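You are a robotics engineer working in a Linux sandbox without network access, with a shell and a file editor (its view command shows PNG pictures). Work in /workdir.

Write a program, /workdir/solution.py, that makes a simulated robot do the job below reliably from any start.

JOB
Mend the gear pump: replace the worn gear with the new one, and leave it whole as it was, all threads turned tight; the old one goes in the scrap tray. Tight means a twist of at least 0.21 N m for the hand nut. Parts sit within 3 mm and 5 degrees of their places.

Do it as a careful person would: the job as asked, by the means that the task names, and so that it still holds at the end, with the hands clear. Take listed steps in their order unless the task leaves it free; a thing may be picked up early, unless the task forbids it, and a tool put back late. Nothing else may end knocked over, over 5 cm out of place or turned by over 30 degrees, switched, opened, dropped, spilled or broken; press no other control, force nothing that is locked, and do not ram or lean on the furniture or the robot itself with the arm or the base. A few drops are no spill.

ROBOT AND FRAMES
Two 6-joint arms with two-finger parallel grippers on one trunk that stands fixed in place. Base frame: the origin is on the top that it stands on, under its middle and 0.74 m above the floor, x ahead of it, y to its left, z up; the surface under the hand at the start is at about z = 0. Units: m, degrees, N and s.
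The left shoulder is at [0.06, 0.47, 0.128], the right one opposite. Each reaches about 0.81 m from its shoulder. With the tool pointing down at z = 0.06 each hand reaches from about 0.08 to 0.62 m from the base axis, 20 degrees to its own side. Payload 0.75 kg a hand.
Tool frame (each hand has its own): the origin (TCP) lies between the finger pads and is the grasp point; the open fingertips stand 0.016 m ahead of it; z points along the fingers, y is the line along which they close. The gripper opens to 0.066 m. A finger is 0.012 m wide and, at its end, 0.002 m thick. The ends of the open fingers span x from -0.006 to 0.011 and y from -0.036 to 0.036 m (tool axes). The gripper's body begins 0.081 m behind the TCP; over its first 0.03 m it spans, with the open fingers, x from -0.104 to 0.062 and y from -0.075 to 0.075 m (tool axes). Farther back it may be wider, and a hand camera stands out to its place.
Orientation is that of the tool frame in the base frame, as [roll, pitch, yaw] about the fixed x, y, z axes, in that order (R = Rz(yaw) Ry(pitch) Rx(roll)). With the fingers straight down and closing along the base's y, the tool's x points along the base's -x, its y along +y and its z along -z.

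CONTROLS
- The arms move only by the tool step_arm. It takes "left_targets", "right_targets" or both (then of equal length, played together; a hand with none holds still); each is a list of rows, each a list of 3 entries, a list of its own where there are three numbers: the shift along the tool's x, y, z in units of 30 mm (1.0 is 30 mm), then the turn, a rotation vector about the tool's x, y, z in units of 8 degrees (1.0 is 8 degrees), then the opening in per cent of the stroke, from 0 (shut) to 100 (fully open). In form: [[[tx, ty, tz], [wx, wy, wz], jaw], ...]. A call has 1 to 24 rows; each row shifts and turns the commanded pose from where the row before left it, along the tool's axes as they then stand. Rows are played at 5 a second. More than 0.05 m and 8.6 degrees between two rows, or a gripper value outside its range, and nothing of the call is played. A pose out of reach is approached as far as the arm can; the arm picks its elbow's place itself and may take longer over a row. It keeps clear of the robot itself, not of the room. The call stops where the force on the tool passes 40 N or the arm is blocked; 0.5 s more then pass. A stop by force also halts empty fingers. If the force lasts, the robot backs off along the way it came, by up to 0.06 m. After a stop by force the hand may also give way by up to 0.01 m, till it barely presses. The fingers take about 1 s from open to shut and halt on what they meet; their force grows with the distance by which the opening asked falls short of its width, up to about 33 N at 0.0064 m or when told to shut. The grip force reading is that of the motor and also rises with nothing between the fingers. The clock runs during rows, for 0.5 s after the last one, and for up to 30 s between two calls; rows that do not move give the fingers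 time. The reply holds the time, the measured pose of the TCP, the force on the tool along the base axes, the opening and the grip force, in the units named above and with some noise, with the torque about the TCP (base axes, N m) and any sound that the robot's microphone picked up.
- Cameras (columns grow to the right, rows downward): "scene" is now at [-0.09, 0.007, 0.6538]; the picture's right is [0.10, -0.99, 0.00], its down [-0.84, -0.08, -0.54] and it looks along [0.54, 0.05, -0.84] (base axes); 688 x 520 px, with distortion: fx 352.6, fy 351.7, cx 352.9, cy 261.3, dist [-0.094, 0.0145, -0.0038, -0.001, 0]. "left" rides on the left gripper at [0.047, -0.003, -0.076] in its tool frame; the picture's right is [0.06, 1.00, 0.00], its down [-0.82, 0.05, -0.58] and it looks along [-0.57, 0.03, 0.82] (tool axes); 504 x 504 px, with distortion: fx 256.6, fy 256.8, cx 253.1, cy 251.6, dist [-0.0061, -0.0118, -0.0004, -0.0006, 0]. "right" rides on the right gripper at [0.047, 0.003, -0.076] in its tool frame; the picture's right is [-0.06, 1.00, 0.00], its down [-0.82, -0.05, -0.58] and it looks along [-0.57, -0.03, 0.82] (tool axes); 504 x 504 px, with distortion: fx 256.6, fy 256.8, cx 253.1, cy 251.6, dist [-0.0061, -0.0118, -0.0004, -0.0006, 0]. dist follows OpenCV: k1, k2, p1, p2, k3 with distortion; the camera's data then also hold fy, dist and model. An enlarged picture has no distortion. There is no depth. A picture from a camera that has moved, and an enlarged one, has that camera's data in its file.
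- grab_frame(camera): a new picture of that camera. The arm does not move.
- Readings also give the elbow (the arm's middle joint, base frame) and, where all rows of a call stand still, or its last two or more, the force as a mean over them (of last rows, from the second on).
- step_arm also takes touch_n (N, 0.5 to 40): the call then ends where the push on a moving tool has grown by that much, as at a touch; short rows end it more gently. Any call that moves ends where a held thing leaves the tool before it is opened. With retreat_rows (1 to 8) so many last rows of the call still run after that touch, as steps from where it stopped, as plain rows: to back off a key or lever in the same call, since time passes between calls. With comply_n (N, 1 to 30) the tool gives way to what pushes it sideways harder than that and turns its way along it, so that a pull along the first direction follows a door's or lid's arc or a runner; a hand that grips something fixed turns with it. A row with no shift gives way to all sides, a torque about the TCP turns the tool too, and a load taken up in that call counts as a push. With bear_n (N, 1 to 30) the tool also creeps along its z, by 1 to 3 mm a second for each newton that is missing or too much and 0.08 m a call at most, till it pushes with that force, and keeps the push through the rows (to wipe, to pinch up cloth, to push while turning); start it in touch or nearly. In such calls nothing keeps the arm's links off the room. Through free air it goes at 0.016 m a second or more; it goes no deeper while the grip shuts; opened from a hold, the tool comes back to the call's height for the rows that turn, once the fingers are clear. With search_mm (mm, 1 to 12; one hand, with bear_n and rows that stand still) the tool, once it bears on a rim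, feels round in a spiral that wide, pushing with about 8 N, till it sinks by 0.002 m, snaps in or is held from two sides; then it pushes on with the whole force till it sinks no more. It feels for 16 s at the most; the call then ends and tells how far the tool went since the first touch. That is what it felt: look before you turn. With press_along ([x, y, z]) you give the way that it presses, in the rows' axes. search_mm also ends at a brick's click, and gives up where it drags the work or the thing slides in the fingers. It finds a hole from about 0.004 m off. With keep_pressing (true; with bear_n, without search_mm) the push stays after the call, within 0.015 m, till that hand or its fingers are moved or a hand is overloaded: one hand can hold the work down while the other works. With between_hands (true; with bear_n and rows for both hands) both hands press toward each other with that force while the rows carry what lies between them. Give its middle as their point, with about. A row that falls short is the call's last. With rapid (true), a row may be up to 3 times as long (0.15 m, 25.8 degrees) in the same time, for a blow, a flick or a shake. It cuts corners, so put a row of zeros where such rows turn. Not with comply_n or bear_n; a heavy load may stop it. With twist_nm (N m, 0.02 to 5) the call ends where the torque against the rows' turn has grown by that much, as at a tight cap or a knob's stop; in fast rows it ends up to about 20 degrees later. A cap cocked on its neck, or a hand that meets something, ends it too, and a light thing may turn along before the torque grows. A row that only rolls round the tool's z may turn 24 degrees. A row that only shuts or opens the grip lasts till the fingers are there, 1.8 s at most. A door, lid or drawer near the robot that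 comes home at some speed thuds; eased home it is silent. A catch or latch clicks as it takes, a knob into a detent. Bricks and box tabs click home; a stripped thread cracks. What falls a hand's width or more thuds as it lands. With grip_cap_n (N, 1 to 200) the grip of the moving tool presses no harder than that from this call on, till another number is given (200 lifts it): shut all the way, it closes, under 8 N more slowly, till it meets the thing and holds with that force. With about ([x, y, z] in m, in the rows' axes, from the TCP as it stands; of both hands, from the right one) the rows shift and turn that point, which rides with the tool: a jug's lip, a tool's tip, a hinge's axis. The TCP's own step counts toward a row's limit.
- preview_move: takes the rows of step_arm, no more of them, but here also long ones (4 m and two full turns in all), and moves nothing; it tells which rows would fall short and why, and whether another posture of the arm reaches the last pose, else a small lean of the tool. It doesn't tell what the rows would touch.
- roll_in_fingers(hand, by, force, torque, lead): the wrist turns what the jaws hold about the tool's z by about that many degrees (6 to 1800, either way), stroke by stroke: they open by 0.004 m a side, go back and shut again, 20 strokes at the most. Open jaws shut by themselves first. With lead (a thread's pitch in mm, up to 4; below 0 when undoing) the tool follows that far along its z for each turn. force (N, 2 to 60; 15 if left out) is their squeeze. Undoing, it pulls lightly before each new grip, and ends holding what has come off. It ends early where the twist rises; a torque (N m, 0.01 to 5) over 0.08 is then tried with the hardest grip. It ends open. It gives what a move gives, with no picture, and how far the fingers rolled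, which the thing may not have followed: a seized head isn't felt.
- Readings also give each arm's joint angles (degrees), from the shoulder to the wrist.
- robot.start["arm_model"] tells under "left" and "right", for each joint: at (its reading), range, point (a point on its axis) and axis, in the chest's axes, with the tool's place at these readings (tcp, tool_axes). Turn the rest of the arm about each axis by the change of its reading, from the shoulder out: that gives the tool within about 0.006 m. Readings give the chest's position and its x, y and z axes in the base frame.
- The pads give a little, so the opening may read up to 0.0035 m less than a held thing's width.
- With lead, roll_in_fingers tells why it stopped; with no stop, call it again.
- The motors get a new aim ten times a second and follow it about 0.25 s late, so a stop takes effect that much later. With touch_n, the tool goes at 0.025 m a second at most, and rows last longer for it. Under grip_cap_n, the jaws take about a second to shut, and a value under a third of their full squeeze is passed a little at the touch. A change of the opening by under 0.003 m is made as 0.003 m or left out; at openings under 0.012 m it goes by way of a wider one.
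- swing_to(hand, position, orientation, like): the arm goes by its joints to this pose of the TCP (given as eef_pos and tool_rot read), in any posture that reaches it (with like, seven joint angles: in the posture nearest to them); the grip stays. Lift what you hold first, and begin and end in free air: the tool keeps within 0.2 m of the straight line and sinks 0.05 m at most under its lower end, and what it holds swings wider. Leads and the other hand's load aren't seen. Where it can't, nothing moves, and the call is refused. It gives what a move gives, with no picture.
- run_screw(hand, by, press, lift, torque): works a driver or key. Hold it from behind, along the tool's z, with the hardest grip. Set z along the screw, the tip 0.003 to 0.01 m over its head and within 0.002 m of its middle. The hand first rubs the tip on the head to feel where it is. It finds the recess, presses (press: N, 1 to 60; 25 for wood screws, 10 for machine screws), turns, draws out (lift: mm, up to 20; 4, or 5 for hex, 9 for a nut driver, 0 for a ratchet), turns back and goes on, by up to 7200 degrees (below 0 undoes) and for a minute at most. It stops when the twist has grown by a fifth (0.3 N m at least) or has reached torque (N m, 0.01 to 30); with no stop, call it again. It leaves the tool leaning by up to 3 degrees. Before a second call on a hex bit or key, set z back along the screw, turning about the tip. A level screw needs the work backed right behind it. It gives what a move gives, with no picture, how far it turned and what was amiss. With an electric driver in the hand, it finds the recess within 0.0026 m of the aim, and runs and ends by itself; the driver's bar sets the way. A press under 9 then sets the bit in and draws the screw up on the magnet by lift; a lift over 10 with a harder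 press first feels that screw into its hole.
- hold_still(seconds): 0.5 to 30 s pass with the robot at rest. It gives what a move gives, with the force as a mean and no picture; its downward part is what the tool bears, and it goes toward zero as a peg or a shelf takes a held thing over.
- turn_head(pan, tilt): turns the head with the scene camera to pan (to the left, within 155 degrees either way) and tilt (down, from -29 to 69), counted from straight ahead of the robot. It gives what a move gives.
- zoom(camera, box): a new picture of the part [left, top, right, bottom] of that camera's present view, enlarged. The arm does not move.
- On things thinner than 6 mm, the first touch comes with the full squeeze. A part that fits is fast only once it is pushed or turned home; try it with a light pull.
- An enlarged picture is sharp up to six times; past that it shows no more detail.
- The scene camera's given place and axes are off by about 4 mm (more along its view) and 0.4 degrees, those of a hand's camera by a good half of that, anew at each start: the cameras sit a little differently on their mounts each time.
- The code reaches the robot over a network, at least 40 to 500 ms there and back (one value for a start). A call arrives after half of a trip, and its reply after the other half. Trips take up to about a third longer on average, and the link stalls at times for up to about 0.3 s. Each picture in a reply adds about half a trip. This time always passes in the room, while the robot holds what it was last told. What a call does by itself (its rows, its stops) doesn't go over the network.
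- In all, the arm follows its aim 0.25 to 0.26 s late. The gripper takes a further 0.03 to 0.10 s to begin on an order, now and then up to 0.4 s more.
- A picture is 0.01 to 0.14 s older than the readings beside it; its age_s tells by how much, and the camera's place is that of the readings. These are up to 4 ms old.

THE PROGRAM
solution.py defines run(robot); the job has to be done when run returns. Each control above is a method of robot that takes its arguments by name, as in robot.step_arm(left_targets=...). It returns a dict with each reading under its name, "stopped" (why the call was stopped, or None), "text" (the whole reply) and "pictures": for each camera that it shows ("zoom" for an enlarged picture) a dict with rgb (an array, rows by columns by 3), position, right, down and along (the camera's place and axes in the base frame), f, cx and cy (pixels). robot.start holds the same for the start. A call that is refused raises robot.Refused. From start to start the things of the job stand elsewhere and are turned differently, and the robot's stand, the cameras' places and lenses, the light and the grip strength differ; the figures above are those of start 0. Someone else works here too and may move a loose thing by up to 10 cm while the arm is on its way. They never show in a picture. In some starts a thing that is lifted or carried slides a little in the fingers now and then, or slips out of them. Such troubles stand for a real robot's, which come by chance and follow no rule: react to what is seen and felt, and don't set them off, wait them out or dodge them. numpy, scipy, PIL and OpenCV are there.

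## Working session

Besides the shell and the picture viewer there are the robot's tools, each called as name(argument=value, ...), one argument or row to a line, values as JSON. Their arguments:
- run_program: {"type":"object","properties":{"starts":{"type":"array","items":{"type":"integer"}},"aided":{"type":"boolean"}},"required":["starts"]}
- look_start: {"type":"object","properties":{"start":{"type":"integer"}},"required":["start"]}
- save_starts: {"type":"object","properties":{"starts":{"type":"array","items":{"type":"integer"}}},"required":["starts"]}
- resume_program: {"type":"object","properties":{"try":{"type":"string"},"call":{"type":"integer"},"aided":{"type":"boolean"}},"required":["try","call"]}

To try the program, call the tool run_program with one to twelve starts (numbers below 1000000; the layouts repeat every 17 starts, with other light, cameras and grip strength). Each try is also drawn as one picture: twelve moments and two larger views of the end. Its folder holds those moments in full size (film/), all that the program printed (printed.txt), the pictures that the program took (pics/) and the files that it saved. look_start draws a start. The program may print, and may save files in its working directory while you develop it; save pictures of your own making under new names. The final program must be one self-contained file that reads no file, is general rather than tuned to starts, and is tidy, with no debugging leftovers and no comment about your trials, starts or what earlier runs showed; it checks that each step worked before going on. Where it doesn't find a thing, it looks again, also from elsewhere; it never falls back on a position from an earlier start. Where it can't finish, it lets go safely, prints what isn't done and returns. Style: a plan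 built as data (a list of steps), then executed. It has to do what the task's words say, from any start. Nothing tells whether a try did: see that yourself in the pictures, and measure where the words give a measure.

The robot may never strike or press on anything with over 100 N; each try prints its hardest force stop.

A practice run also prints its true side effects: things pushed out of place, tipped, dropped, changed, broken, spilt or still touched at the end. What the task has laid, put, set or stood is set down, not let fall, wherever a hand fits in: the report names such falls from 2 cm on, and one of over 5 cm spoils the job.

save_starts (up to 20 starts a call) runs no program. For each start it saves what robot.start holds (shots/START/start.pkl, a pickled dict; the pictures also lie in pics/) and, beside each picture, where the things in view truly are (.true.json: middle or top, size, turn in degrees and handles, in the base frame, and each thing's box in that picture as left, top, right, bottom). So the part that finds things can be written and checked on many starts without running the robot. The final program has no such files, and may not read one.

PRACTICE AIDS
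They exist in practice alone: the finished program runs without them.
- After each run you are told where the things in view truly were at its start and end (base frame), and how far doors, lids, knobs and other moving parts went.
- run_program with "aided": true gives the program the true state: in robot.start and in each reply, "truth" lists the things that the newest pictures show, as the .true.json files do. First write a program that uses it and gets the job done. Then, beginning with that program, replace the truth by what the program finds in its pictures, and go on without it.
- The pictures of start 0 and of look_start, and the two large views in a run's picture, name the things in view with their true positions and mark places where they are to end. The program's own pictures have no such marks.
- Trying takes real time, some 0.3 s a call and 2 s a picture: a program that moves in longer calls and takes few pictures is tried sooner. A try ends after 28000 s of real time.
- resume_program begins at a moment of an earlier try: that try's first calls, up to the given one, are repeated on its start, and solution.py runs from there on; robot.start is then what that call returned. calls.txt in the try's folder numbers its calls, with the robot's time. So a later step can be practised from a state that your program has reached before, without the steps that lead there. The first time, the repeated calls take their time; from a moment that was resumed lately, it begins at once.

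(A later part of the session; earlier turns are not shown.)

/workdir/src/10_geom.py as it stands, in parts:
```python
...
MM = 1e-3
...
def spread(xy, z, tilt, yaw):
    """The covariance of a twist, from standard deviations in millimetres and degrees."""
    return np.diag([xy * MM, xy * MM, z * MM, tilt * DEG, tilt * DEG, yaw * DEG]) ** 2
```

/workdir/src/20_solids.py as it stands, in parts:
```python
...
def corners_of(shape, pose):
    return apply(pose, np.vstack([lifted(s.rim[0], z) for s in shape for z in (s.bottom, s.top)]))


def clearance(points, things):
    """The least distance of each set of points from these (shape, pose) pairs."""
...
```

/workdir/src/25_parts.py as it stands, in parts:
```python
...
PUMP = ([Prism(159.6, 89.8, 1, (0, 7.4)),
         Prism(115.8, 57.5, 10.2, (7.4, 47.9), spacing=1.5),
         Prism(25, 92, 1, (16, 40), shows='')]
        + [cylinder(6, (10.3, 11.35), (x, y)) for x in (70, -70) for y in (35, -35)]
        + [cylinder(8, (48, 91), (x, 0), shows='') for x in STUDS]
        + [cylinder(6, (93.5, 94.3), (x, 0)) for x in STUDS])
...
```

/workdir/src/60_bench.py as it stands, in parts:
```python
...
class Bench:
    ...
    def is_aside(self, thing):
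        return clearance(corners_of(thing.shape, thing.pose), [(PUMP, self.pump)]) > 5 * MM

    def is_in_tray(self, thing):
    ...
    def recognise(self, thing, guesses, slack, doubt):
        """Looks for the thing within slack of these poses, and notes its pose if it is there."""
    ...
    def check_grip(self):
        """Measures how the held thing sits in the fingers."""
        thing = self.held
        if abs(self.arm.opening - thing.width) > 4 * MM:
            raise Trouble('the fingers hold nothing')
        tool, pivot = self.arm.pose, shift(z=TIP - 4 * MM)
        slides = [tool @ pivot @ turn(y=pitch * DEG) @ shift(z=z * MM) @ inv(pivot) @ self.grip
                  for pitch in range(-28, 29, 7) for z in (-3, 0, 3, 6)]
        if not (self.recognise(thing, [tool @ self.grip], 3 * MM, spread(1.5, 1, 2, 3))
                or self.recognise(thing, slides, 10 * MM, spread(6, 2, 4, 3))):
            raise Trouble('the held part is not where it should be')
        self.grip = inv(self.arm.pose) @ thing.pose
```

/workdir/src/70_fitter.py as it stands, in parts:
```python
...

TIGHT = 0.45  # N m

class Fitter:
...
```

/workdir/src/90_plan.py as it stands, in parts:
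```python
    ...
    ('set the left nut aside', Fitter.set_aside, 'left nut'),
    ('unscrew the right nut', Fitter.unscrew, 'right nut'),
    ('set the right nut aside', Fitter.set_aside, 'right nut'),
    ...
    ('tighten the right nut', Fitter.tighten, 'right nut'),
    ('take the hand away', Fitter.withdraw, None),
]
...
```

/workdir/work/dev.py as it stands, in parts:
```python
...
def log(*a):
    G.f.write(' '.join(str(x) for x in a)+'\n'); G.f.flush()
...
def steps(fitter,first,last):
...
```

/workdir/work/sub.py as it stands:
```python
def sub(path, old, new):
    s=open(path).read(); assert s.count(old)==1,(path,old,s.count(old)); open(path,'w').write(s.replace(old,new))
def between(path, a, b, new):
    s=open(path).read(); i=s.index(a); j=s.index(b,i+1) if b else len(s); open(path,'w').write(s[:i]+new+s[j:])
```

```bash
cd /workdir; sed -n '/reach_round/,$p' runs/015_start5/calls.log | grep -v -E "^(right|left|chest|head|t:|PRINT)" | cut -c1-200 | paste -sd' ' | sed 's/ \([0-9]* \(step_arm\|zoom\|hold\)\)/\n\1/g' | sed 's/  */ /g' | cut -c1-330
```

```text
 > reach_round
11 step_arm rows 3 d [ 2. 0.77 33.2 ] w [ 0.62 0.32 -0.22] jaw 35.4 t 14.2 (32) F [-0.9 -0.6 6.1] M [ 0.25 0.17 -0.07] open 35.0 grip 0.1 q5 -69.2 tip [ 45.57 -0.77 104.39] yaw -15.0 tilt [-0.37 -0.3 ]
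12 zoom {'camera': 'left', 'box': [106, 63, 395, 352]} fit 7 PUMP sup 0.93 n 211 [ 0.32 -0.12 -0.04] yaw 0.0 tilt [-0. -0.01] off [ 0.32 -0.12 -0.04 0.01 -0. 0.02]
13 zoom {'camera': 'left', 'box': [185, 128, 311, 254]} fit 8 NUT sup 0.93 n 78 [46.12 -0.16 74.95] yaw 1.5 tilt [-0.58 0.19] off [ 0.12 -0.16 -0.05 -0.2 -0.58 1.55] recognise left nut True TRUE hand nut [46. -0. 84.] yaw -180.0 tilt 0 [0.075, 0.092] TRUE hand nut [-46. -0. 84.] yaw -180.0 tilt 0 [0.075, 0.092]
14 step_arm rows 4 d [ 0.18 -0.18 20.19] w [0.03 0.42 0.01] jaw 35.4 t 16.9 (38) F [0. 0.8 6.6] M [0.08 0.32 0.02] open 35.0 grip 0.0 q5 -69.0 tip [45.9 -1.02 84.27] yaw -15.0 tilt [-0.14 -0.47]
15 step_arm rows 1 d [-0.92 1.43 -2.4 ] w [ 0.12 -0.37 0.11] jaw 35.4 t 18.0 (41) F [-9.4 5.3 -3.3] M [-0.16 -0.29 -0.01] open 35.0 grip 0.0 q5 -69.3 tip [46.09 0.37 83.34] yaw -15.1 tilt [0.06 0.21]
16 step_arm rows 8 d [0. 0. 0.] w [ 0. 0. -169.3] jaw 35.4 t 20.4 (45) F [-6.7 4.3 -0.2] M [ 0. -0.14 -0.03] open 35.0 grip 0.1 q5 99.2 tip [46.37 -0.63 83.58] yaw 153.3 tilt [0.16 0.19] > close_on
17 step_arm rows 3 d [-0.12 0.2 -2.4 ] w [0.52 0.03 0.78] jaw 0.0 t 22.1 (55) F [ 0.1 1.5 -0.7] M [-0.11 0.03 0.13] open 28.8 grip 33.1 q5 99.6 tip [46.51 -0.42 83.58] yaw 153.7 tilt [0.29 0.23]
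18 step_arm rows 1 d [0. 0. 0.] w [ 0. 0. -1.5] jaw 0.0 t 23.1 (65) F [0.7 1.4 0.2] M [ 0.02 0.15 -0.09] open 28.8 grip 32.7 q5 100.1 tip [46.51 -0.42 83.58] yaw 154.2 tilt [0.28 0.22]
19 step_arm rows 1 d [0. 0. 0.] w [ 0. 0. -1.5] jaw 0.0 t 24.1 (74) F [0.5 0.9 0.2] M [-0.08 0.11 -0.1 ] open 28.8 grip 33.2 q5 101.7 tip [46.5 -0.42 83.58] yaw 155.8 tilt [0.25 0.21]
20 step_arm rows 1 d [0. 0. 0.] w [ 0. 0. -1.5] jaw 0.0 t 25.1 (85) F [ 0.1 1.7 -0.3] M [-0.05 0.18 -0.07] open 28.8 grip 32.9 q5 103.3 tip [46.51 -0.44 83.58] yaw 157.4 tilt [0.31 0.16]
21 step_arm rows 1 d [0. 0. 0.] w [ 0. 0. -1.5] jaw 0.0 t 26.1 (95) F [-0.3 0.9 -0.3] M [-0.07 0.12 -0.1 ] open 28.8 grip 33.0 q5 104.7 tip [46.51 -0.41 83.58] yaw 158.7 tilt [0.32 0.24]
22 step_arm rows 1 d [0. 0. 0.] w [ 0. 0. -1.5] jaw 0.0 t 27.2 (105) F [-2.4 3.2 -0.5] M [-0.21 0. -0.01] open 28.6 grip 32.6 q5 106.5 tip [46.5 -0.42 83.58] yaw 160.6 tilt [0.28 0.23]
23 step_arm rows 1 d [0. 0. 0.] w [ 0. 0. -1.5] jaw 0.0 t 28.2 (114) F [1. 0.5 0.6] M [-0.07 0.05 -0.02] open 28.6 grip 32.5 q5 107.8 tip [46.52 -0.33 83.58] yaw 161.9 tilt [0.34 0.19]
24 step_arm rows 1 d [0. 0. 0.] w [ 0. 0. -1.5] jaw 0.0 t 29.2 (123) F [-2.9 3.4 0.5] M [-0.11 0.08 0. ] open 28.6 grip 32.8 q5 109.5 tip [46.51 -0.33 83.58] yaw 163.5 tilt [0.31 0.18]
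25 step_arm rows 1 d [0. 0. 0.] w [ 0. 0. -1.5] jaw 0.0 t 30.3 (131) F [ 0.6 1.2 -0.6] M [-0.13 0.06 0. ] open 28.6 grip 32.5 q5 111.0 tip [46.5 -0.33 83.58] yaw 165.0 tilt [0.28 0.17]
26 step_arm rows 1 d [0. 0. 0.] w [ 0. 0. -1.5] jaw 0.0 t 31.3 (135) F [-0.3 1. 0.2] M [-0.11 0.09 -0.05] open 28.6 grip 32.6 q5 112.4 tip [46.53 -0.31 83.58] yaw 166.4 tilt [0.37 0.23]
27 step_arm rows 1 d [0. 0. 0.] w [ 0. 0. -1.5] jaw 0.0 t 32.3 (138) F [ 1.2 1.1 -1.2] M [-0.14 0.1 0.02] open 28.6 grip 33.0 q5 114.0 tip [46.51 -0.32 83.59] yaw 168.0 tilt [0.34 0.22]
28 step_arm rows 1 d [0. 0. 0.] w [ 0. 0. -1.5] jaw 0.0 t 33.4 (142) F [-2.5 4. 1.1] M [-0.25 -0.02 0.04] open 28.6 grip 33.2 q5 115.5 tip [46.5 -0.32 83.59] yaw 169.5 tilt [0.31 0.21]
29 step_arm rows 1 d [0. 0. 0.] w [ 0. 0. -1.5] jaw 0.0 t 34.4 (145) F [ 1.2 0.8 -0.5] M [-0.12 0.1 -0.01] open 28.6 grip 32.8 q5 116.9 tip [46.51 -0.32 83.59] yaw 170.9 tilt [0.37 0.19]
30 step_arm rows 4 d [0. 0. 0.] w [ 0. 0. -90.] jaw 0.0 t 35.8 (149) F [-1.3 -3.1 0.1] M [ 0.27 -0.33 -0.13] open 28.6 grip 32.9 q5 174.5 tip [46.36 0.11 83.67] yaw -131.1 tilt [0.18 0.43]
31 step_arm {'twist_nm': 0.35} rows 16 d [0. 0. 0.] w [ 0. 0. 150.] jaw 0.0 t 40.3 (178) F [-1.8 1.7 0.3] M [-0.05 0.08 -0.48] open 27.9 grip 32.7 q5 55.2 tip [46.45 -1.11 83.47] yaw 109.7 tilt [0.08 0.19] STOP stopped in row 15 (left hand): the torque grew by the amount asked; the commanded pose is now the measured one stopped 
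32 hold_still {'seconds': 0.5} t 41.6 (192) F [-1.1 1.2 0. ] M [-0.11 0.01 -0.35] open 27.9 grip 33.6 q5 55.6 tip [46.45 -1.12 83.47] yaw 110.1 tilt [0.07 0.19]
33 step_arm {'twist_nm': 4} rows 1 d [0. 0. 0.] w [0. 0. 2.] jaw 0.0 t 42.6 (203) F [ 0.9 -2.3 3.6] M [0.48 0.24 0.11] open 27.9 grip 32.8 q5 55.4 tip [46.51 -1.06 83.46] yaw 110.1 tilt [-0.08 0.35]
34 step_arm {'twist_nm': 4} rows 1 d [0. 0. 0.] w [0. 0. 2.] jaw 0.0 t 43.6 (213) F [-2.7 2. -0.3] M [-0.23 -0.1 0.48] open 27.9 grip 33.4 q5 55.2 tip [46.5 -1.07 83.45] yaw 110.0 tilt [-0.17 0.31]
35 step_arm {'twist_nm': 4} rows 1 d [0. 0. 0.] w [0. 0. 2.] jaw 0.0 t 44.7 (224) F [ 1.5 -2.7 3.8] M [0.32 0.2 0.48] open 27.9 grip 32.6 q5 53.2 tip [46.4 -1.03 83.45] yaw 108.0 tilt [-0.16 0.44]
36 step_arm {'twist_nm': 4} rows 1 d [0. 0. 0.] w [0. 0. 2.] jaw 0.0 t 45.7 (235) F [-5.3 1.7 -1.2] M [-0.23 -0.36 0.62] open 28.2 grip 32.8 q5 51.6 tip [46.29 -0.82 83.44] yaw 106.5 tilt [-0.22 0.44]
37 step_arm {'twist_nm': 4} rows 1 d [0. 0. 0.] w [0. 0. 2.] jaw 0.0 t 46.7 (246) F [-1.2 -2.5 5.3] M [ 0.09 -0.18 0.63] open 28.2 grip 33.1 q5 49.3 tip [46.18 -0.68 83.43] yaw 104.4 tilt [-0.28 0.55]
38 step_arm {'twist_nm': 4} rows 1 d [0. 0. 0.] w [0. 0. 2.] jaw 0.0 t 47.7 (257) F [-2.7 -2.4 -0.4] M [-0.06 -0.29 0.68] open 28.2 grip 32.5 q5 47.4 tip [46.17 -0.48 83.43] yaw 102.4 tilt [-0.33 0.56]
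39 step_arm {'twist_nm': 4} rows 1 d [0. 0. 0.] w [0. 0. 2.] jaw 0.0 t 48.8 (267) F [ 1.3 -4.5 5.9] M [ 0.08 -0.25 0.64] open 28.2 grip 33.3 q5 45.1 tip [46.03 -0.21 83.51] yaw 100.4 tilt [-0.5 0.76]
40 step_arm {'twist_nm': 4} rows 1 d [0. 0. 0.] w [0. 0. 2.] jaw 0.0 t 49.8 (278) F [-0.2 -2.4 1.9] M [-0.2 -0.12 0.75] open 28.4 grip 33.1 q5 43.6 tip [45.97 0.07 83.52] yaw 98.7 tilt [-0.34 0.71]
41 step_arm {'twist_nm': 4} rows 1 d [0. 0. 0.] w [0. 0. 2.] jaw 0.0 t 50.8 (288) F [ 1.6 -2.3 7.9] M [-0.06 -0.12 0.77] open 28.4 grip 32.9 q5 42.0 tip [45.88 0.58 83.42] yaw 97.0 tilt [-0.29 0.74]
42 step_arm {'twist_nm': 4} rows 1 d [0. 0. 0.] w [0. 0. 2.] jaw 0.0 t 51.8 (300) F [-2.3 -1.9 8. ] M [ 0.07 -0.27 0.62] open 28.6 grip 32.7 q5 39.6 tip [45.87 1.12 83.31] yaw 94.5 tilt [-0.32 0.88]
43 step_arm {'twist_nm': 4} rows 1 d [0. 0. 0.] w [0. 0. 2.] jaw 0.0 t 52.9 (311) F [-2.1 -2. 7.8] M [-0.02 -0.28 0.65] open 28.6 grip 33.1 q5 37.6 tip [45.99 1.43 83.41] yaw 92.5 tilt [-0.26 0.91]
44 step_arm {'twist_nm': 4} rows 1 d [0. 0. 0.] w [0. 0. 2.] jaw 0.0 t 53.9 (321) F [-3.8 0.6 7.5] M [-0.05 -0.21 0.67] open 28.6 grip 32.9 q5 35.6 tip [46. 1.94 83.41] yaw 90.4 tilt [-0.19 0.95]
45 step_arm {'twist_nm': 4} rows 1 d [0. 0. 0.] w [0. 0. 2.] jaw 0.0 t 54.9 (331) F [-5.5 1. 6.5] M [ 0.23 -0.15 0.51] open 28.4 grip 33.3 q5 32.7 tip [46.24 2.78 83.5 ] yaw 87.4 tilt [-0.08 1.09]
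46 step_arm {'twist_nm': 4} rows 1 d [0. 0. 0.] w [0. 0. 2.] jaw 0.0 t 55.9 (340) F [-5.7 0.4 2.1] M [ 0.08 -0.18 0.74] open 28.4 grip 32.7 q5 31.9 tip [46.25 2.88 83.5 ] yaw 86.7 tilt [-0.05 1.1 ]
47 step_arm {'twist_nm': 4} rows 8 d [0. 0. 0.] w [ 0. 0. 40.] jaw 0.0 t 58.4 (364) F [-10.4 5.9 13.4] M [-0.05 -0.37 0.83] open 27.1 grip 32.9 q5 -8.0 tip [50.66 5.52 83.09] yaw 47.1 tilt [0.66 2.09] > let_go
48 step_arm rows 3 d [ 6.29 -1.3 -1.42] w [ 0.77 1.21 -5.4 ] jaw 35.4 t 60.0 (375) F [ 0.5 -2.1 -3. ] M [-0.07 -0.35 -0.04] open 35.2 grip 0.1 q5 -6.2 tip [49.86 5.53 83.58] yaw 49.1 tilt [0.28 2.07]
49 step_arm rows 3 d [ -0.27 -3.34 -45.62] w [ 0.38 -1.22 -1.96] jaw 35.4 t 61.5 (377) F [ 2.4 0.4 -8.3] M [-0.09 -0.29 -0.03] open 35.2 grip 0.1 q5 -3.7 tip [ 48.15 5.98 124. ] yaw 51.3 tilt [0.05 1.96]
50 zoom {'camera': 'left', 'box': [94, 56, 335, 296]} fit 9 PUMP sup 0.97 n 261 [ 0.62 -0.22 0.1 ] yaw 0.0 tilt [-0.06 0.01] off [ 0.62 -0.22 0.1 -0.01 -0.06 0. ]
51 zoom {'camera': 'left', 'box': [193, 127, 319, 253]} fit 10 NUT sup 0.92 n 77 [46.05 0.18 75.49] yaw -1.5 tilt [ 0.38 -0.12] off [ 0.05 0.18 0.49 0.11 0.38 -1.46] recognise left nut True TRUE hand nut [46. -0. 83.] yaw -215.0 tilt 0 [0.075, 0.092] TRUE hand nut [-46. -0. 84.] yaw -180.0 tilt 0 [0.075, 0.092]
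```

```bash
cd /workdir; cat > work/log.sh <<'E'
#!/bin/bash
# log.sh RUN_START from to : compact log between steps
d=$(ls -d /workdir/runs/${1/_/_start}* | head -1)
awk -v a=$2 -v b=${3:-99} '/^===== /{on=($2>=a&&$2<=b)} on' $d/calls.log | grep -v "zoom {" | sed 's/step_arm //; s/  */ /g; s/\[ /[/g; s/ \]/]/g' | awk '/^ t /{printf "%s",$0; next} {printf "\n%s",$0}' | sed 's/stopped in row/row/; s/; the commanded.*//' | cut -c1-260; echo
E
chmod +x work/log.sh; work/log.sh 015_12 1 2
```

```text
===== 1 unscrew the left nut
 > locate
 > travel
8 rows 11 d [46.87 -5.28 12.4] w [0.54 2.13 103.61] jaw 35.4 t 12.3 (27) F [6.2 -10.2 3.8] M [0.33 0.34 0.05] open 35.1 grip 0.2 q5 -48.7 tip [44.92 0.73 131.58] yaw -14.5 tilt [0.3 0.3]
 fit 4 PUMP sup 0.95 n 228 [-0.44 -1.05 -0.58] yaw -0.0 tilt [-0.01 0.39] off [-0.44 -1.05 -0.58 -0.39 -0.01 -0.01]
 fit 5 NUT sup 0.88 n 74 [46.06 -0.07 74.72] yaw 1.3 tilt [-0.67 0.18] off [0.06 -0.07 -0.28 -0.19 -0.67 1.27]
 recognise left nut True
 TRUE hand nut [46. -0. 84.] yaw -180.0 tilt 0 [0.075, 0.092]
 TRUE hand nut [-46. -0. 84.] yaw -180.0 tilt 0 [0.075, 0.092]
 > reach_round
11 rows 3 d [-2.1 -1.24 34.27] w [0.15 0.71 0.44] jaw 35.4 t 15.1 (34) F [2. -0.5 6.4] M [0.32 0.33 0.06] open 35.1 grip 0.0 q5 -48.3 tip [45.93 -0.68 104.21] yaw -14.5 tilt [0.19 -0.21]
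 fit 6 PUMP sup 0.84 n 195 [0.37 -0.22 0.35] yaw 0.0 tilt [-0.01 0.04] off [0.37 -0.22 0.35 -0.04 -0.01 0.04]
 fit 7 NUT sup 0.86 n 73 [46.12 -0.05 75.] yaw 1.5 tilt [-0.72 0.27] off [0.12 -0.05 0. -0.28 -0.72 1.52]
 recognise left nut True
 TRUE hand nut [46. -0. 84.] yaw -180.0 tilt 0 [0.075, 0.092]
 TRUE hand nut [-46. -0. 84.] yaw -180.0 tilt 0 [0.075, 0.092]
14 rows 4 d [-0.01 -0.84 19.79] w [0.3 -0.35 -0.] jaw 35.4 t 17.9 (41) F [1.6 -1.1 6.9] M [0.32 0.32 0.03] open 35.1 grip 0.1 q5 -48.2 tip [45.99 -0.84 84.17] yaw -14.4 tilt [-0. -0.41]
15 rows 1 d [-0.37 0.55 -3.46] w [0.05 -0.2 -0.01] jaw 35.4 t 19.0 (44) F [-4.3 4.2 -2.] M [-0.36 -0.32 -0.03] open 35.1 grip 0.0 q5 -48.7 tip [46.81 0.23 83.62] yaw -14.5 tilt [0.11 0.16]
16 rows 1 d [-1.87 1.32 -3.12] w [-1.11 -0.51 0.1] jaw 35.4 t 20.1 (46) F [-0.1 2.9 -3.] M [0.19 0.16 0.04] open 35.1 grip 0.1 q5 -48.6 tip [46.83 0.22 83.84] yaw -14.5 tilt [0.12 0.16]
 > stroke
17 rows 8 d [1.85 -1.27 1.41] w [0.56 0.27 116.35] jaw 35.4 t 22.6 (50) F [3. -6.5 -0.3] M [0.14 0.06 0.02] open 35.1 grip 0.1 q5 -164.5 tip [46.56 -0.13 83.86] yaw -130.2 tilt [0.04 -0.01]
18 rows 17 d [0.35 0.09 -0.] w [0.02 0.16 -330.13] jaw 0.0 t 27.0 (73) F [-1.3 1.4 1.7] M [-0.36 -0.08 -0.01] open 28.1 grip 33.2 q5 164.6 tip [46.46 -0.16 84.95] yaw -161.4 tilt [-0.03 -0.45]
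 > stroke
19 rows 17 d [-0.05 0.04 -1.3] w [0.18 0.13 330.23] jaw 35.4 t 31.5 (84) F [2.9 -4.4 -1.8] M [0.03 0.03 0.05] open 35.3 grip 0.2 q5 -164.6 tip [46.89 -0.37 85.21] yaw -130.6 tilt [-0.01 -0.24]
20 rows 17 d [0.03 -0.43 -0.08] w [0. 0.02 -329.94] jaw 0.0 t 35.9 (99) F [1.8 -1.2 0.9] M [-0.16 -0.08 0.] open 28.1 grip 32.9 q5 164.5 tip [46.45 -0.11 85.7] yaw -161.7 tilt [-0.15 -0.71]
 > stroke
21 rows 17 d [0.14 0.45 -0.73] w [0.19 0.2 330.13] jaw 35.4 t 40.4 (108) F [3.5 -3.5 -1.] M [-0.06 0.09 0.05] open 35.1 grip 0.0 q5 -164.0 tip [46.41 -0.82 86.15] yaw -130.2 tilt [-0.14 -0.74]
22 rows 17 d [0.66 -0.32 -0.28] w [0.14 0.21 -329.95] jaw 0.0 t 44.9 (120) F [1. -2.6 2.9] M [0.46 0.27 0.03] open 28.1 grip 32.8 q5 164.1 tip [45.75 -0.5 86.57] yaw -162.3 tilt [-0.3 -0.98]
 > stroke
23 rows 17 d [0.34 0.51 -0.63] w [-0.02 0.13 330.14] jaw 35.4 t 49.4 (130) F [5.5 -7.2 2.4] M [0.35 0.29 0.06] open 35.1 grip 0.0 q5 -164.2 tip [45.47 -0.99 86.94] yaw -130.6 tilt [-0.42 -0.91]
24 rows 1 d [0.39 -0.13 1.45] w [-0.26 -1.57 -0.84] jaw 35.4 t 50.4 (132) F [-6.7 7. -5.1] M [-0.32 -0.34 -0.04] open 35.1 grip 0.0 q5 -164.8 tip [46.38 0.19 86.92] yaw -130.8 tilt [0.1 -0.08]
25 rows 17 d [-0.98 0.02 -1.62] w [0.11 0.8 -329.59] jaw 0.0 t 54.9 (148) F [1.9 1.7 3.] M [-0.38 0.02 -0.02] open 28.1 grip 33.0 q5 164.6 tip [46.37 -0.03 87.7] yaw -161.5 tilt [-0. -0.54]
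 > stroke
26 rows 17 d [-0.08 -0.17 -1.] w [0.19 0.16 330.13] jaw 35.4 t 59.3 (157) F [2. -2.5 -1.] M [0.21 0.04 0.06] open 35.1 grip 0.0 q5 -164.6 tip [46. 0.02 88.08] yaw -130.8 tilt [-0. -0.37]
27 rows 17 d [0.33 0.37 -0.21] w [0.02 0.07 -329.94] jaw 0.0 t 63.8 (168) F [2.5 -1. 3.9] M [0.04 0.25 0.] open 27.9 grip 32.3 q5 164.4 tip [46.3 -0.28 88.55] yaw -162.0 tilt [-0.04 -0.76]
 > stroke
28 rows 17 d [-0.33 -0.34 -0.68] w [0.16 0.08 330.24] jaw 35.4 t 68.2 (177) F [-0.3 0.1 -1.8] M [0.08 0. -0.02] open 35.1 grip 0.2 q5 -164.0 tip [46.16 -0.22 89.01] yaw -130.6 tilt [0.04 -0.63]
29 rows 17 d [0.2 0.21 -0.31] w [0.1 0.04 -329.84] jaw 0.0 t 72.7 (192) F [3.1 -3.5 5.3] M [0.41 0.56 0.05] open 27.9 grip 32.7 q5 164.1 tip [45.83 -0.12 89.42] yaw -162.5 tilt [0.01 -0.96]
 > stroke
30 rows 17 d [0.12 0.22 -0.62] w [0.1 0.04 329.94] jaw 35.4 t 77.0 (201) F [0.6 -2.5 0.] M [0.36 0.14 -0.01] open 35.1 grip 0.2 q5 -164.1 tip [45.8 -0.05 89.78] yaw -130.9 tilt [0.05 -0.77]
31 rows 17 d [0.13 0.14 -0.2] w [0.03 0.03 -329.75] jaw 0.0 t 81.5 (213) F [-0.8 0.4 -0.2] M [0.14 0.04 -0.06] open 27.9 grip 32.9 q5 164.0 tip [46.09 -0.18 90.26] yaw -163.0 tilt [-0.01 -1.28]
32 rows 4 d [0.83 -1.22 -10.68] w [0.54 0.97 1.05] jaw 0.0 t 83.2 (218) F [1.3 0.4 -10.1] M [-0.41 -0.17 -0.02] open 27.9 grip 33.4 q5 164.2 tip [46.27 -0.42 95.68] yaw -162.9 tilt [-0.1 -1.61]
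PRINT step 1 unscrew the left nut ok call 32 t 83.2 real 218
PRINT checkpoint 2 at call 32
===== 2 set the left nut aside
 > take
33 rows 5 d [-0.01 -1.07 -19.33] w [0.31 0.25 -0.13] jaw 0.0 t 85.1 (224) F [2.6 0.8 -9.8] M [-0.38 -0.24 0.02] open 27.9 grip 32.5 q5 164.2 tip [46.54 0.18 114.24] yaw -163.0 tilt [-0.26 -1.8]
 > check_grip
 fit 8 NUT sup 0.84 n 65 [46.18 0.29 107.08] yaw -162.8 tilt [0.84 2.56] off [0.24 -0.06 0.11 1.78 -1.16 0.23]
 recognise left nut True
 TRUE hand nut [47. -0. 116.] yaw -30.0 tilt 3 [0.106, 0.125]
 TRUE hand nut [-46. -0. 84.] yaw -180.0 tilt 0 [0.075, 0.092]
 > free_spot
 > lay_down
 > travel
36 rows 19 d [63.73 0.56 88.16] w [0.98 -1.24 197.62] jaw 0.0 t 91.4 (243) F [0. -2.3 6.7] M [0.23 0.31 0.04] open 27.9 grip 32.8 q5 -46.7 tip [109.08 -4.77 38.41] yaw -0.3 tilt [-1.81 -1.52]
 > check_grip
 fit 9 NUT sup 0.94 n 72 [109.67 -4.65 28.73] yaw -0.8 tilt [-2.35 1.07] off [0.43 0.28 -2.06 -0.28 -3.29 -0.82]
 recognise left nut True
 TRUE hand nut [109. -5. 36.] yaw -226.0 tilt 2 [0.027, 0.046]
 TRUE hand nut [-46. -0. 84.] yaw -180.0 tilt 0 [0.075, 0.092]
38 rows 4 d [3.18 -3.12 16.43] w [1.38 -2.99 -0.89] jaw 0.0 t 93.8 (252) F [0.2 -2.6 7.3] M [0.3 0.3 -0.02] open 27.9 grip 32.8 q5 -50.4 tip [110.89 -3.01 21.84] yaw 1.1 tilt [-4.34 -0.89]
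39 {'touch_n': 8} rows 12 d [1.17 -1.51 24.66] w [0.32 -0.14 0.12] jaw 0.0 t 96.4 (258) F [-2.8 2.6 -2.2] M [-0.3 -0.39 0.] open 27.9 grip 33.1 q5 -51.5 tip [110.35 -2.93 10.12] yaw 1.2 tilt [-4.86 -0.83]
 STOP row 9 (left hand): the force on the tool changed by as much as was asked
 > let_go
40 rows 3 d [-1.15 1.06 -1.31] w [-0.33 -0.44 -0.07] jaw 43.4 t 98.1 (262) F [-1.1 0.2 -5.7] M [-0.24 -0.4 -0.03] open 43.0 grip 0.0 q5 -51.7 tip [111.45 -1.78 10.2] yaw 1.1 tilt [-4.59 -0.51]
41 rows 4 d [-1.51 4.02 -43.61] w [-0.85 0.13 -0.34] jaw 43.4 t 99.7 (266) F [1.1 1.5 -9.9] M [-0.31 -0.29 0.] open 43.0 grip 0.0 q5 -50.3 tip [112.93 -1.82 49.97] yaw 1.3 tilt [-4.45 -0.65]
 fit 10 NUT sup 1.00 n 95 [110.15 -2.27 -0.12] yaw 1.8 tilt [0.71 0.36] off [-0.73 0.74 -1.29 -0.05 0.18 1.01]
 recognise left nut True
 TRUE hand nut [111. -3. 9.] yaw -224.0 tilt 0 [0.0, 0.017]
 TRUE hand nut [-46. -0. 84.] yaw -180.0 tilt 0 [0.075, 0.092]
PRINT step 2 set the left nut aside ok call 42 t 99.7 real 267
43 hold_still {'seconds': 0.5} t 101.8 (270) F [3.2 0.1 -9.2] M [-0.3 -0.3 -0.03] open 43.0 grip 0.2 q5 -50.3 tip [113.04 -2. 50.97] yaw 1.2 tilt [-4.45 -0.64]
PRINT checkpoint 3 at call 43
```

```bash
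cd /workdir; PYTHONPATH=work python3 - <<'E'
from sub import *
sub('src/60_bench.py','''        return clearance(corners_of(thing.shape, thing.pose), [(PUMP, self.pump)]) > 5 * MM
''','''        under = corners_of(thing.shape, thing.pose) * [1, 1, 0]
        return clearance(under, [(PUMP[:1], self.pump)]) > 0
''')
sub('src/60_bench.py','''        if not (self.recognise(thing, [tool @ self.grip], 3 * MM, spread(1.5, 1, 2, 3))
''','''        if not (self.recognise(thing, [tool @ self.grip], 3 * MM, spread(1.5, 1, 2 if thing.period else 0.2, 3))
''')
sub('src/70_fitter.py','TIGHT = 0.45','TIGHT = 0.35')
sub('src/90_plan.py','''    ('take the hand away\'''','''    ('go over the left nut again', Fitter.tighten, 'left nut'),
    ('go over the right nut again', Fitter.tighten, 'right nut'),
    ('take the hand away\'''')
E
cat > work/j2.py <<'E'
ATTEMPTS=2
def job(fitter,first): steps(fitter,first,99)
E
./mk j2
```

```text
1550 solution.py
```

run_program(
  starts=[3,1,12,7],
  aided=true,
)

```text
start 3: the program ran to its end; ended at 355 s after 229 calls; force stops 0; side effects: pump idler is still touched; picture: runs/016_start3/film.png
truly, at the start (base frame, m): new gear middle [0.355, 0.317, 0.025], turned 89.0 degrees; wear plate middle [0.26, 0.272, 0.052], turned -90.0 degrees; bearing plate middle [0.26, 0.272, 0.061], turned -90.0 degrees; pump cover middle [0.26, 0.272, 0.077], turned -90.0 degrees; hand nut middle [0.26, 0.318, 0.084], turned -90.0 degrees; hand nut middle [0.26, 0.226, 0.084], turned -90.0 degrees; scrap tray top [0.357, 0.085, 0.004], turned -101.0 degrees; stirrer gland middle [0.262, -0.669, 0.077], turned -90.0 degrees; stem thermometer middle [0.2, -0.669, 0.049], turned -90.0 degrees; leaflet middle [0.539, -0.308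, 0.133], turned -90.0 degrees; leaflet middle [0.556, 0.274, 0.133], turned -93.0 degrees
truly, at the end (base frame, m): drive gear middle [0.26, 0.287, 0.04], turned -90.0 degrees; new gear middle [0.26, 0.257, 0.04], turned 108.0 degrees; wear plate middle [0.071, 0.273, 0.004], turned -90.0 degrees; bearing plate middle [0.244, 0.109, 0.005], turned -90.0 degrees; pump cover middle [0.156, 0.239, 0.011], turned -91.0 degrees; hand nut middle [0.246, 0.384, 0.009], turned -166.0 degrees; hand nut middle [0.162, 0.144, 0.009], turned 176.0 degrees; worn gear middle [0.355, 0.088, 0.029], turned -69.0 degrees; scrap tray top [0.357, 0.085, 0.004], turned -101.0 degrees; scrap tray middle [0.357, 0.085, 0.018], turned -101.0 degrees; leaflet middle [0.556, 0.274, 0.133], turned -93.0 degrees; centring ring middle [0.226, -0.052, 0.007], turned -90.0 degrees; centring ring middle [0.298, -0.052, 0.007], turned -90.0 degrees; stirrer gland middle [0.262, -0.669, 0.077], turned -90.0 degrees; stem thermometer middle [0.2, -0.669, 0.049], turned -90.0 degrees; centring ring middle [0.37, -0.052, 0.007], turned -90.0 degrees
step 0 find the pump ok call 6 t 5.2 real 13
   checkpoint 1 at call 7
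step 1 unscrew the left nut ok call 32 t 76.2 real 185
   checkpoint 2 at call 32
step 2 set the left nut aside ok call 42 t 90.8 real 226
   checkpoint 3 at call 43
step 3 unscrew the right nut ok call 73 t 172.6 real 446
   checkpoint 4 at call 73
step 4 set the right nut aside ok call 83 t 187.2 real 486
   checkpoint 5 at call 84
step 5 lift off the cover ok call 104 t 213.3 real 577
   checkpoint 6 at call 105
step 6 lift off the bearing plate ok call 126 t 241.3 real 673
   checkpoint 7 at call 127
step 7 lift off the wear plate ok call 146 t 267.5 real 750
   checkpoint 8 at call 147
step 8 find the worn gear ok call 154 t 272.4 real 767
   checkpoint 9 at call 155
step 9 put the worn gear in the scrap tray ok call 180 t 304.5 real 849
   checkpoint 10 at call 181
put in the new gear: the held part is not where it should be
put in the new gear: the held part is not where it should be
step 10 put in the new gear FAILED call 229 t 353.9 real 1007

start 1: the program ran to its end; ended at 202 s after 91 calls; force stops 0; side effects: none; picture: runs/016_start1/film.png
truly, at the start (base frame, m): new gear middle [0.371, 0.276, 0.025], turned -87.0 degrees; wear plate middle [0.26, 0.272, 0.052], turned -90.0 degrees; bearing plate middle [0.26, 0.272, 0.061], turned -90.0 degrees; pump cover middle [0.26, 0.272, 0.077], turned -90.0 degrees; hand nut middle [0.26, 0.318, 0.084], turned -90.0 degrees; hand nut middle [0.26, 0.226, 0.084], turned -90.0 degrees; scrap tray top [0.163, 0.066, 0.004], turned -101.0 degrees; stirrer gland middle [0.262, -0.669, 0.077], turned -90.0 degrees; stem thermometer middle [0.2, -0.669, 0.049], turned -90.0 degrees; leaflet middle [0.539, -0.308, 0.133], turned -90.0 degrees; leaflet middle [0.548, 0.195, 0.133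], turned -102.0 degrees; scrap tray middle [0.163, 0.066, 0.018], turned -101.0 degrees; paddle stirrer middle [0.475, -0.765, 0.09], turned -90.0 degrees
truly, at the end (base frame, m): new gear middle [0.371, 0.276, 0.025], turned -87.0 degrees; wear plate middle [0.26, 0.272, 0.052], turned -90.0 degrees; bearing plate middle [0.26, 0.272, 0.061], turned -90.0 degrees; pump cover middle [0.26, 0.273, 0.077], turned -90.0 degrees; hand nut middle [0.261, 0.157, 0.009], turned -168.0 degrees; hand nut middle [0.26, 0.226, 0.088], turned -117.0 degrees; scrap tray top [0.163, 0.066, 0.004], turned -101.0 degrees; scrap tray middle [0.163, 0.066, 0.018], turned -101.0 degrees; leaflet middle [0.548, 0.195, 0.133], turned -102.0 degrees; centring ring middle [0.226, -0.052, 0.007], turned -90.0 degrees; centring ring middle [0.298, -0.052, 0.007], turned -90.0 degrees; stirrer gland middle [0.262, -0.669, 0.077], turned -90.0 degrees; centring ring middle [0.37, -0.052, 0.007], turned -90.0 degrees; stem thermometer middle [0.2, -0.669, 0.049], turned -90.0 degrees; vent plug middle [0.315, -0.118, 0.024], turned -90.0 degrees; hose nozzle middle [0.24, -0.122, 0.024], turned -90.0 degrees
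step 0 find the pump ok call 6 t 5.5 real 13
   checkpoint 1 at call 7
step 1 unscrew the left nut ok call 30 t 79.3 real 182
   checkpoint 2 at call 30
step 2 set the left nut aside ok call 40 t 95.8 real 228
   checkpoint 3 at call 41
step 3 unscrew the right nut ok call 77 t 181.7 real 517
   checkpoint 4 at call 77
set the right nut aside: stopped in row 5 (left hand): the held thing left the tool; the commanded pose is now the measured one
set the right nut aside: stopped in row 7 (left hand): the held thing left the tool; the commanded pose is now the measured one
step 4 set the right nut aside FAILED call 91 t 202.0 real 565

start 12: the program ran to its end; ended at 349 s after 193 calls; force stops 0; side effects: none; picture: runs/016_start12/film.png
truly, at the start (base frame, m): new gear middle [0.122, 0.2, 0.025], turned -38.0 degrees; wear plate middle [0.21, 0.222, 0.052], turned -90.0 degrees; bearing plate middle [0.21, 0.222, 0.061], turned -90.0 degrees; pump cover middle [0.21, 0.222, 0.077], turned -90.0 degrees; hand nut middle [0.21, 0.268, 0.084], turned -90.0 degrees; hand nut middle [0.21, 0.176, 0.084], turned -90.0 degrees; scrap tray top [0.202, 0.021, 0.004], turned -104.0 degrees; leaflet middle [0.489, -0.358, 0.133], turned -90.0 degrees; stirrer gland middle [0.212, -0.719, 0.077], turned -90.0 degrees; stem thermometer middle [0.15, -0.719, 0.049], turned -90.0 degrees; leaflet middle [0.511, 0.115, 0.133], turned -76.0 degrees; vacuum sensor middle [0.34, -0.172, 0.026], turned -90.0 degrees; vent plug middle [0.265, -0.168, 0.024], turned -90.0 degrees; hose nozzle middle [0.19, -0.172, 0.024], turned -90.0 degrees; paddle stirrer middle [0.425, -0.815, 0.09], turned -90.0 degrees
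truly, at the end (base frame, m): drive gear middle [0.21, 0.237, 0.04], turned -90.0 degrees; new gear middle [0.122, 0.2, 0.025], turned -38.0 degrees; wear plate middle [-0.021, 0.194, 0.004], turned -90.0 degrees; bearing plate middle [0.092, 0.127, 0.005], turned -60.0 degrees; pump cover middle [0.077, 0.266, 0.011], turned -120.0 degrees; hand nut middle [0.213, 0.334, 0.009], turned -137.0 degrees; hand nut middle [0.213, 0.116, 0.009], turned 70.0 degrees; worn gear middle [0.21, 0.207, 0.04], turned -72.0 degrees; scrap tray top [0.202, 0.021, 0.004], turned -104.0 degrees; scrap tray middle [0.202, 0.021, 0.018], turned -104.0 degrees; leaflet middle [0.511, 0.115, 0.133], turned -76.0 degrees; leaflet middle [0.489, -0.358, 0.133], turned -90.0 degrees; centring ring middle [0.176, -0.102, 0.007], turned -90.0 degrees; centring ring middle [0.248, -0.102, 0.007], turned -90.0 degrees; stirrer gland middle [0.212, -0.719, 0.077], turned -90.0 degrees; centring ring middle [0.32, -0.102, 0.007], turned -90.0 degrees
step 0 find the pump ok call 6 t 6.3 real 16
   checkpoint 1 at call 7
step 1 unscrew the left nut ok call 30 t 81.6 real 192
   checkpoint 2 at call 30
step 2 set the left nut aside ok call 40 t 98.3 real 242
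   checkpoint 3 at call 41
step 3 unscrew the right nut ok call 71 t 181.3 real 467
   checkpoint 4 at call 71
set the right nut aside: stopped in row 6 (left hand): the held thing left the tool; the commanded pose is now the measured one
step 4 set the right nut aside ok call 95 t 215.4 real 560
   checkpoint 5 at call 96
step 5 lift off the cover ok call 116 t 247.3 real 659
   checkpoint 6 at call 117
step 6 lift off the bearing plate ok call 136 t 277.6 real 759
   checkpoint 7 at call 137
step 7 lift off the wear plate ok call 156 t 309.1 real 855
   checkpoint 8 at call 157
find the worn gear: the gears cannot be told apart
find the worn gear: the gears cannot be told apart
step 8 find the worn gear FAILED call 193 t 344.3 real 961

start 7: the program ran to its end; ended at 343 s after 235 calls; force stops 0; side effects: pump idler is still touched; picture: runs/016_start7/film.png
truly, at the start (base frame, m): new gear middle [0.187, 0.378, 0.025], turned -165.0 degrees; wear plate middle [0.26, 0.272, 0.052], turned -90.0 degrees; bearing plate middle [0.26, 0.272, 0.061], turned -90.0 degrees; pump cover middle [0.26, 0.272, 0.077], turned -90.0 degrees; hand nut middle [0.26, 0.318, 0.084], turned -90.0 degrees; hand nut middle [0.26, 0.226, 0.084], turned -90.0 degrees; scrap tray top [0.155, 0.102, 0.004], turned -121.0 degrees; stirrer gland middle [0.262, -0.669, 0.077], turned -90.0 degrees; stem thermometer middle [0.2, -0.669, 0.049], turned -90.0 degrees; leaflet middle [0.578, 0.197, 0.133], turned -78.0 degrees; leaflet middle [0.539, -0.308, 0.133], turned -90.0 degrees; scrap tray middle [0.155, 0.102, 0.018], turned -121.0 degrees; paddle stirrer middle [0.475, -0.765, 0.09], turned -90.0 degrees
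truly, at the end (base frame, m): drive gear middle [0.26, 0.287, 0.04], turned -89.0 degrees; new gear middle [0.26, 0.257, 0.04], turned 179.0 degrees; wear plate middle [0.289, 0.072, 0.004], turned -120.0 degrees; bearing plate middle [0.059, 0.27, 0.005], turned -90.0 degrees; pump cover middle [0.148, 0.272, 0.011], turned -89.0 degrees; hand nut middle [0.291, 0.161, 0.009], turned -168.0 degrees; hand nut middle [0.25, 0.387, 0.009], turned -157.0 degrees; worn gear middle [0.157, 0.103, 0.029], turned -54.0 degrees; scrap tray top [0.155, 0.102, 0.004], turned -121.0 degrees; scrap tray middle [0.155, 0.102, 0.018], turned -121.0 degrees; leaflet middle [0.578, 0.197, 0.133], turned -78.0 degrees; centring ring middle [0.226, -0.052, 0.007], turned -90.0 degrees; centring ring middle [0.298, -0.052, 0.007], turned -90.0 degrees; stirrer gland middle [0.262, -0.669, 0.077], turned -90.0 degrees; stem thermometer middle [0.2, -0.669, 0.049], turned -90.0 degrees; centring ring middle [0.37, -0.052, 0.007], turned -90.0 degrees
step 0 find the pump ok call 6 t 4.7 real 13
   checkpoint 1 at call 7
step 1 unscrew the left nut ok call 32 t 74.8 real 174
   checkpoint 2 at call 32
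step 2 set the left nut aside ok call 42 t 89.5 real 212
   checkpoint 3 at call 43
step 3 unscrew the right nut ok call 73 t 163.3 real 408
   checkpoint 4 at call 73
step 4 set the right nut aside ok call 83 t 178.0 real 449
   checkpoint 5 at call 84
step 5 lift off the cover ok call 104 t 202.1 real 534
   checkpoint 6 at call 105
step 6 lift off the bearing plate ok call 125 t 228.0 real 632
   checkpoint 7 at call 126
step 7 lift off the wear plate ok call 146 t 253.4 real 707
   checkpoint 8 at call 147
step 8 find the worn gear ok call 161 t 263.1 real 738
   checkpoint 9 at call 162
step 9 put the worn gear in the scrap tray ok call 185 t 294.1 real 813
   checkpoint 10 at call 186
put in the new gear: the held part is not where it should be
put in the new gear: the held part is not where it should be
step 10 put in the new gear FAILED call 235 t 342.4 real 968
```

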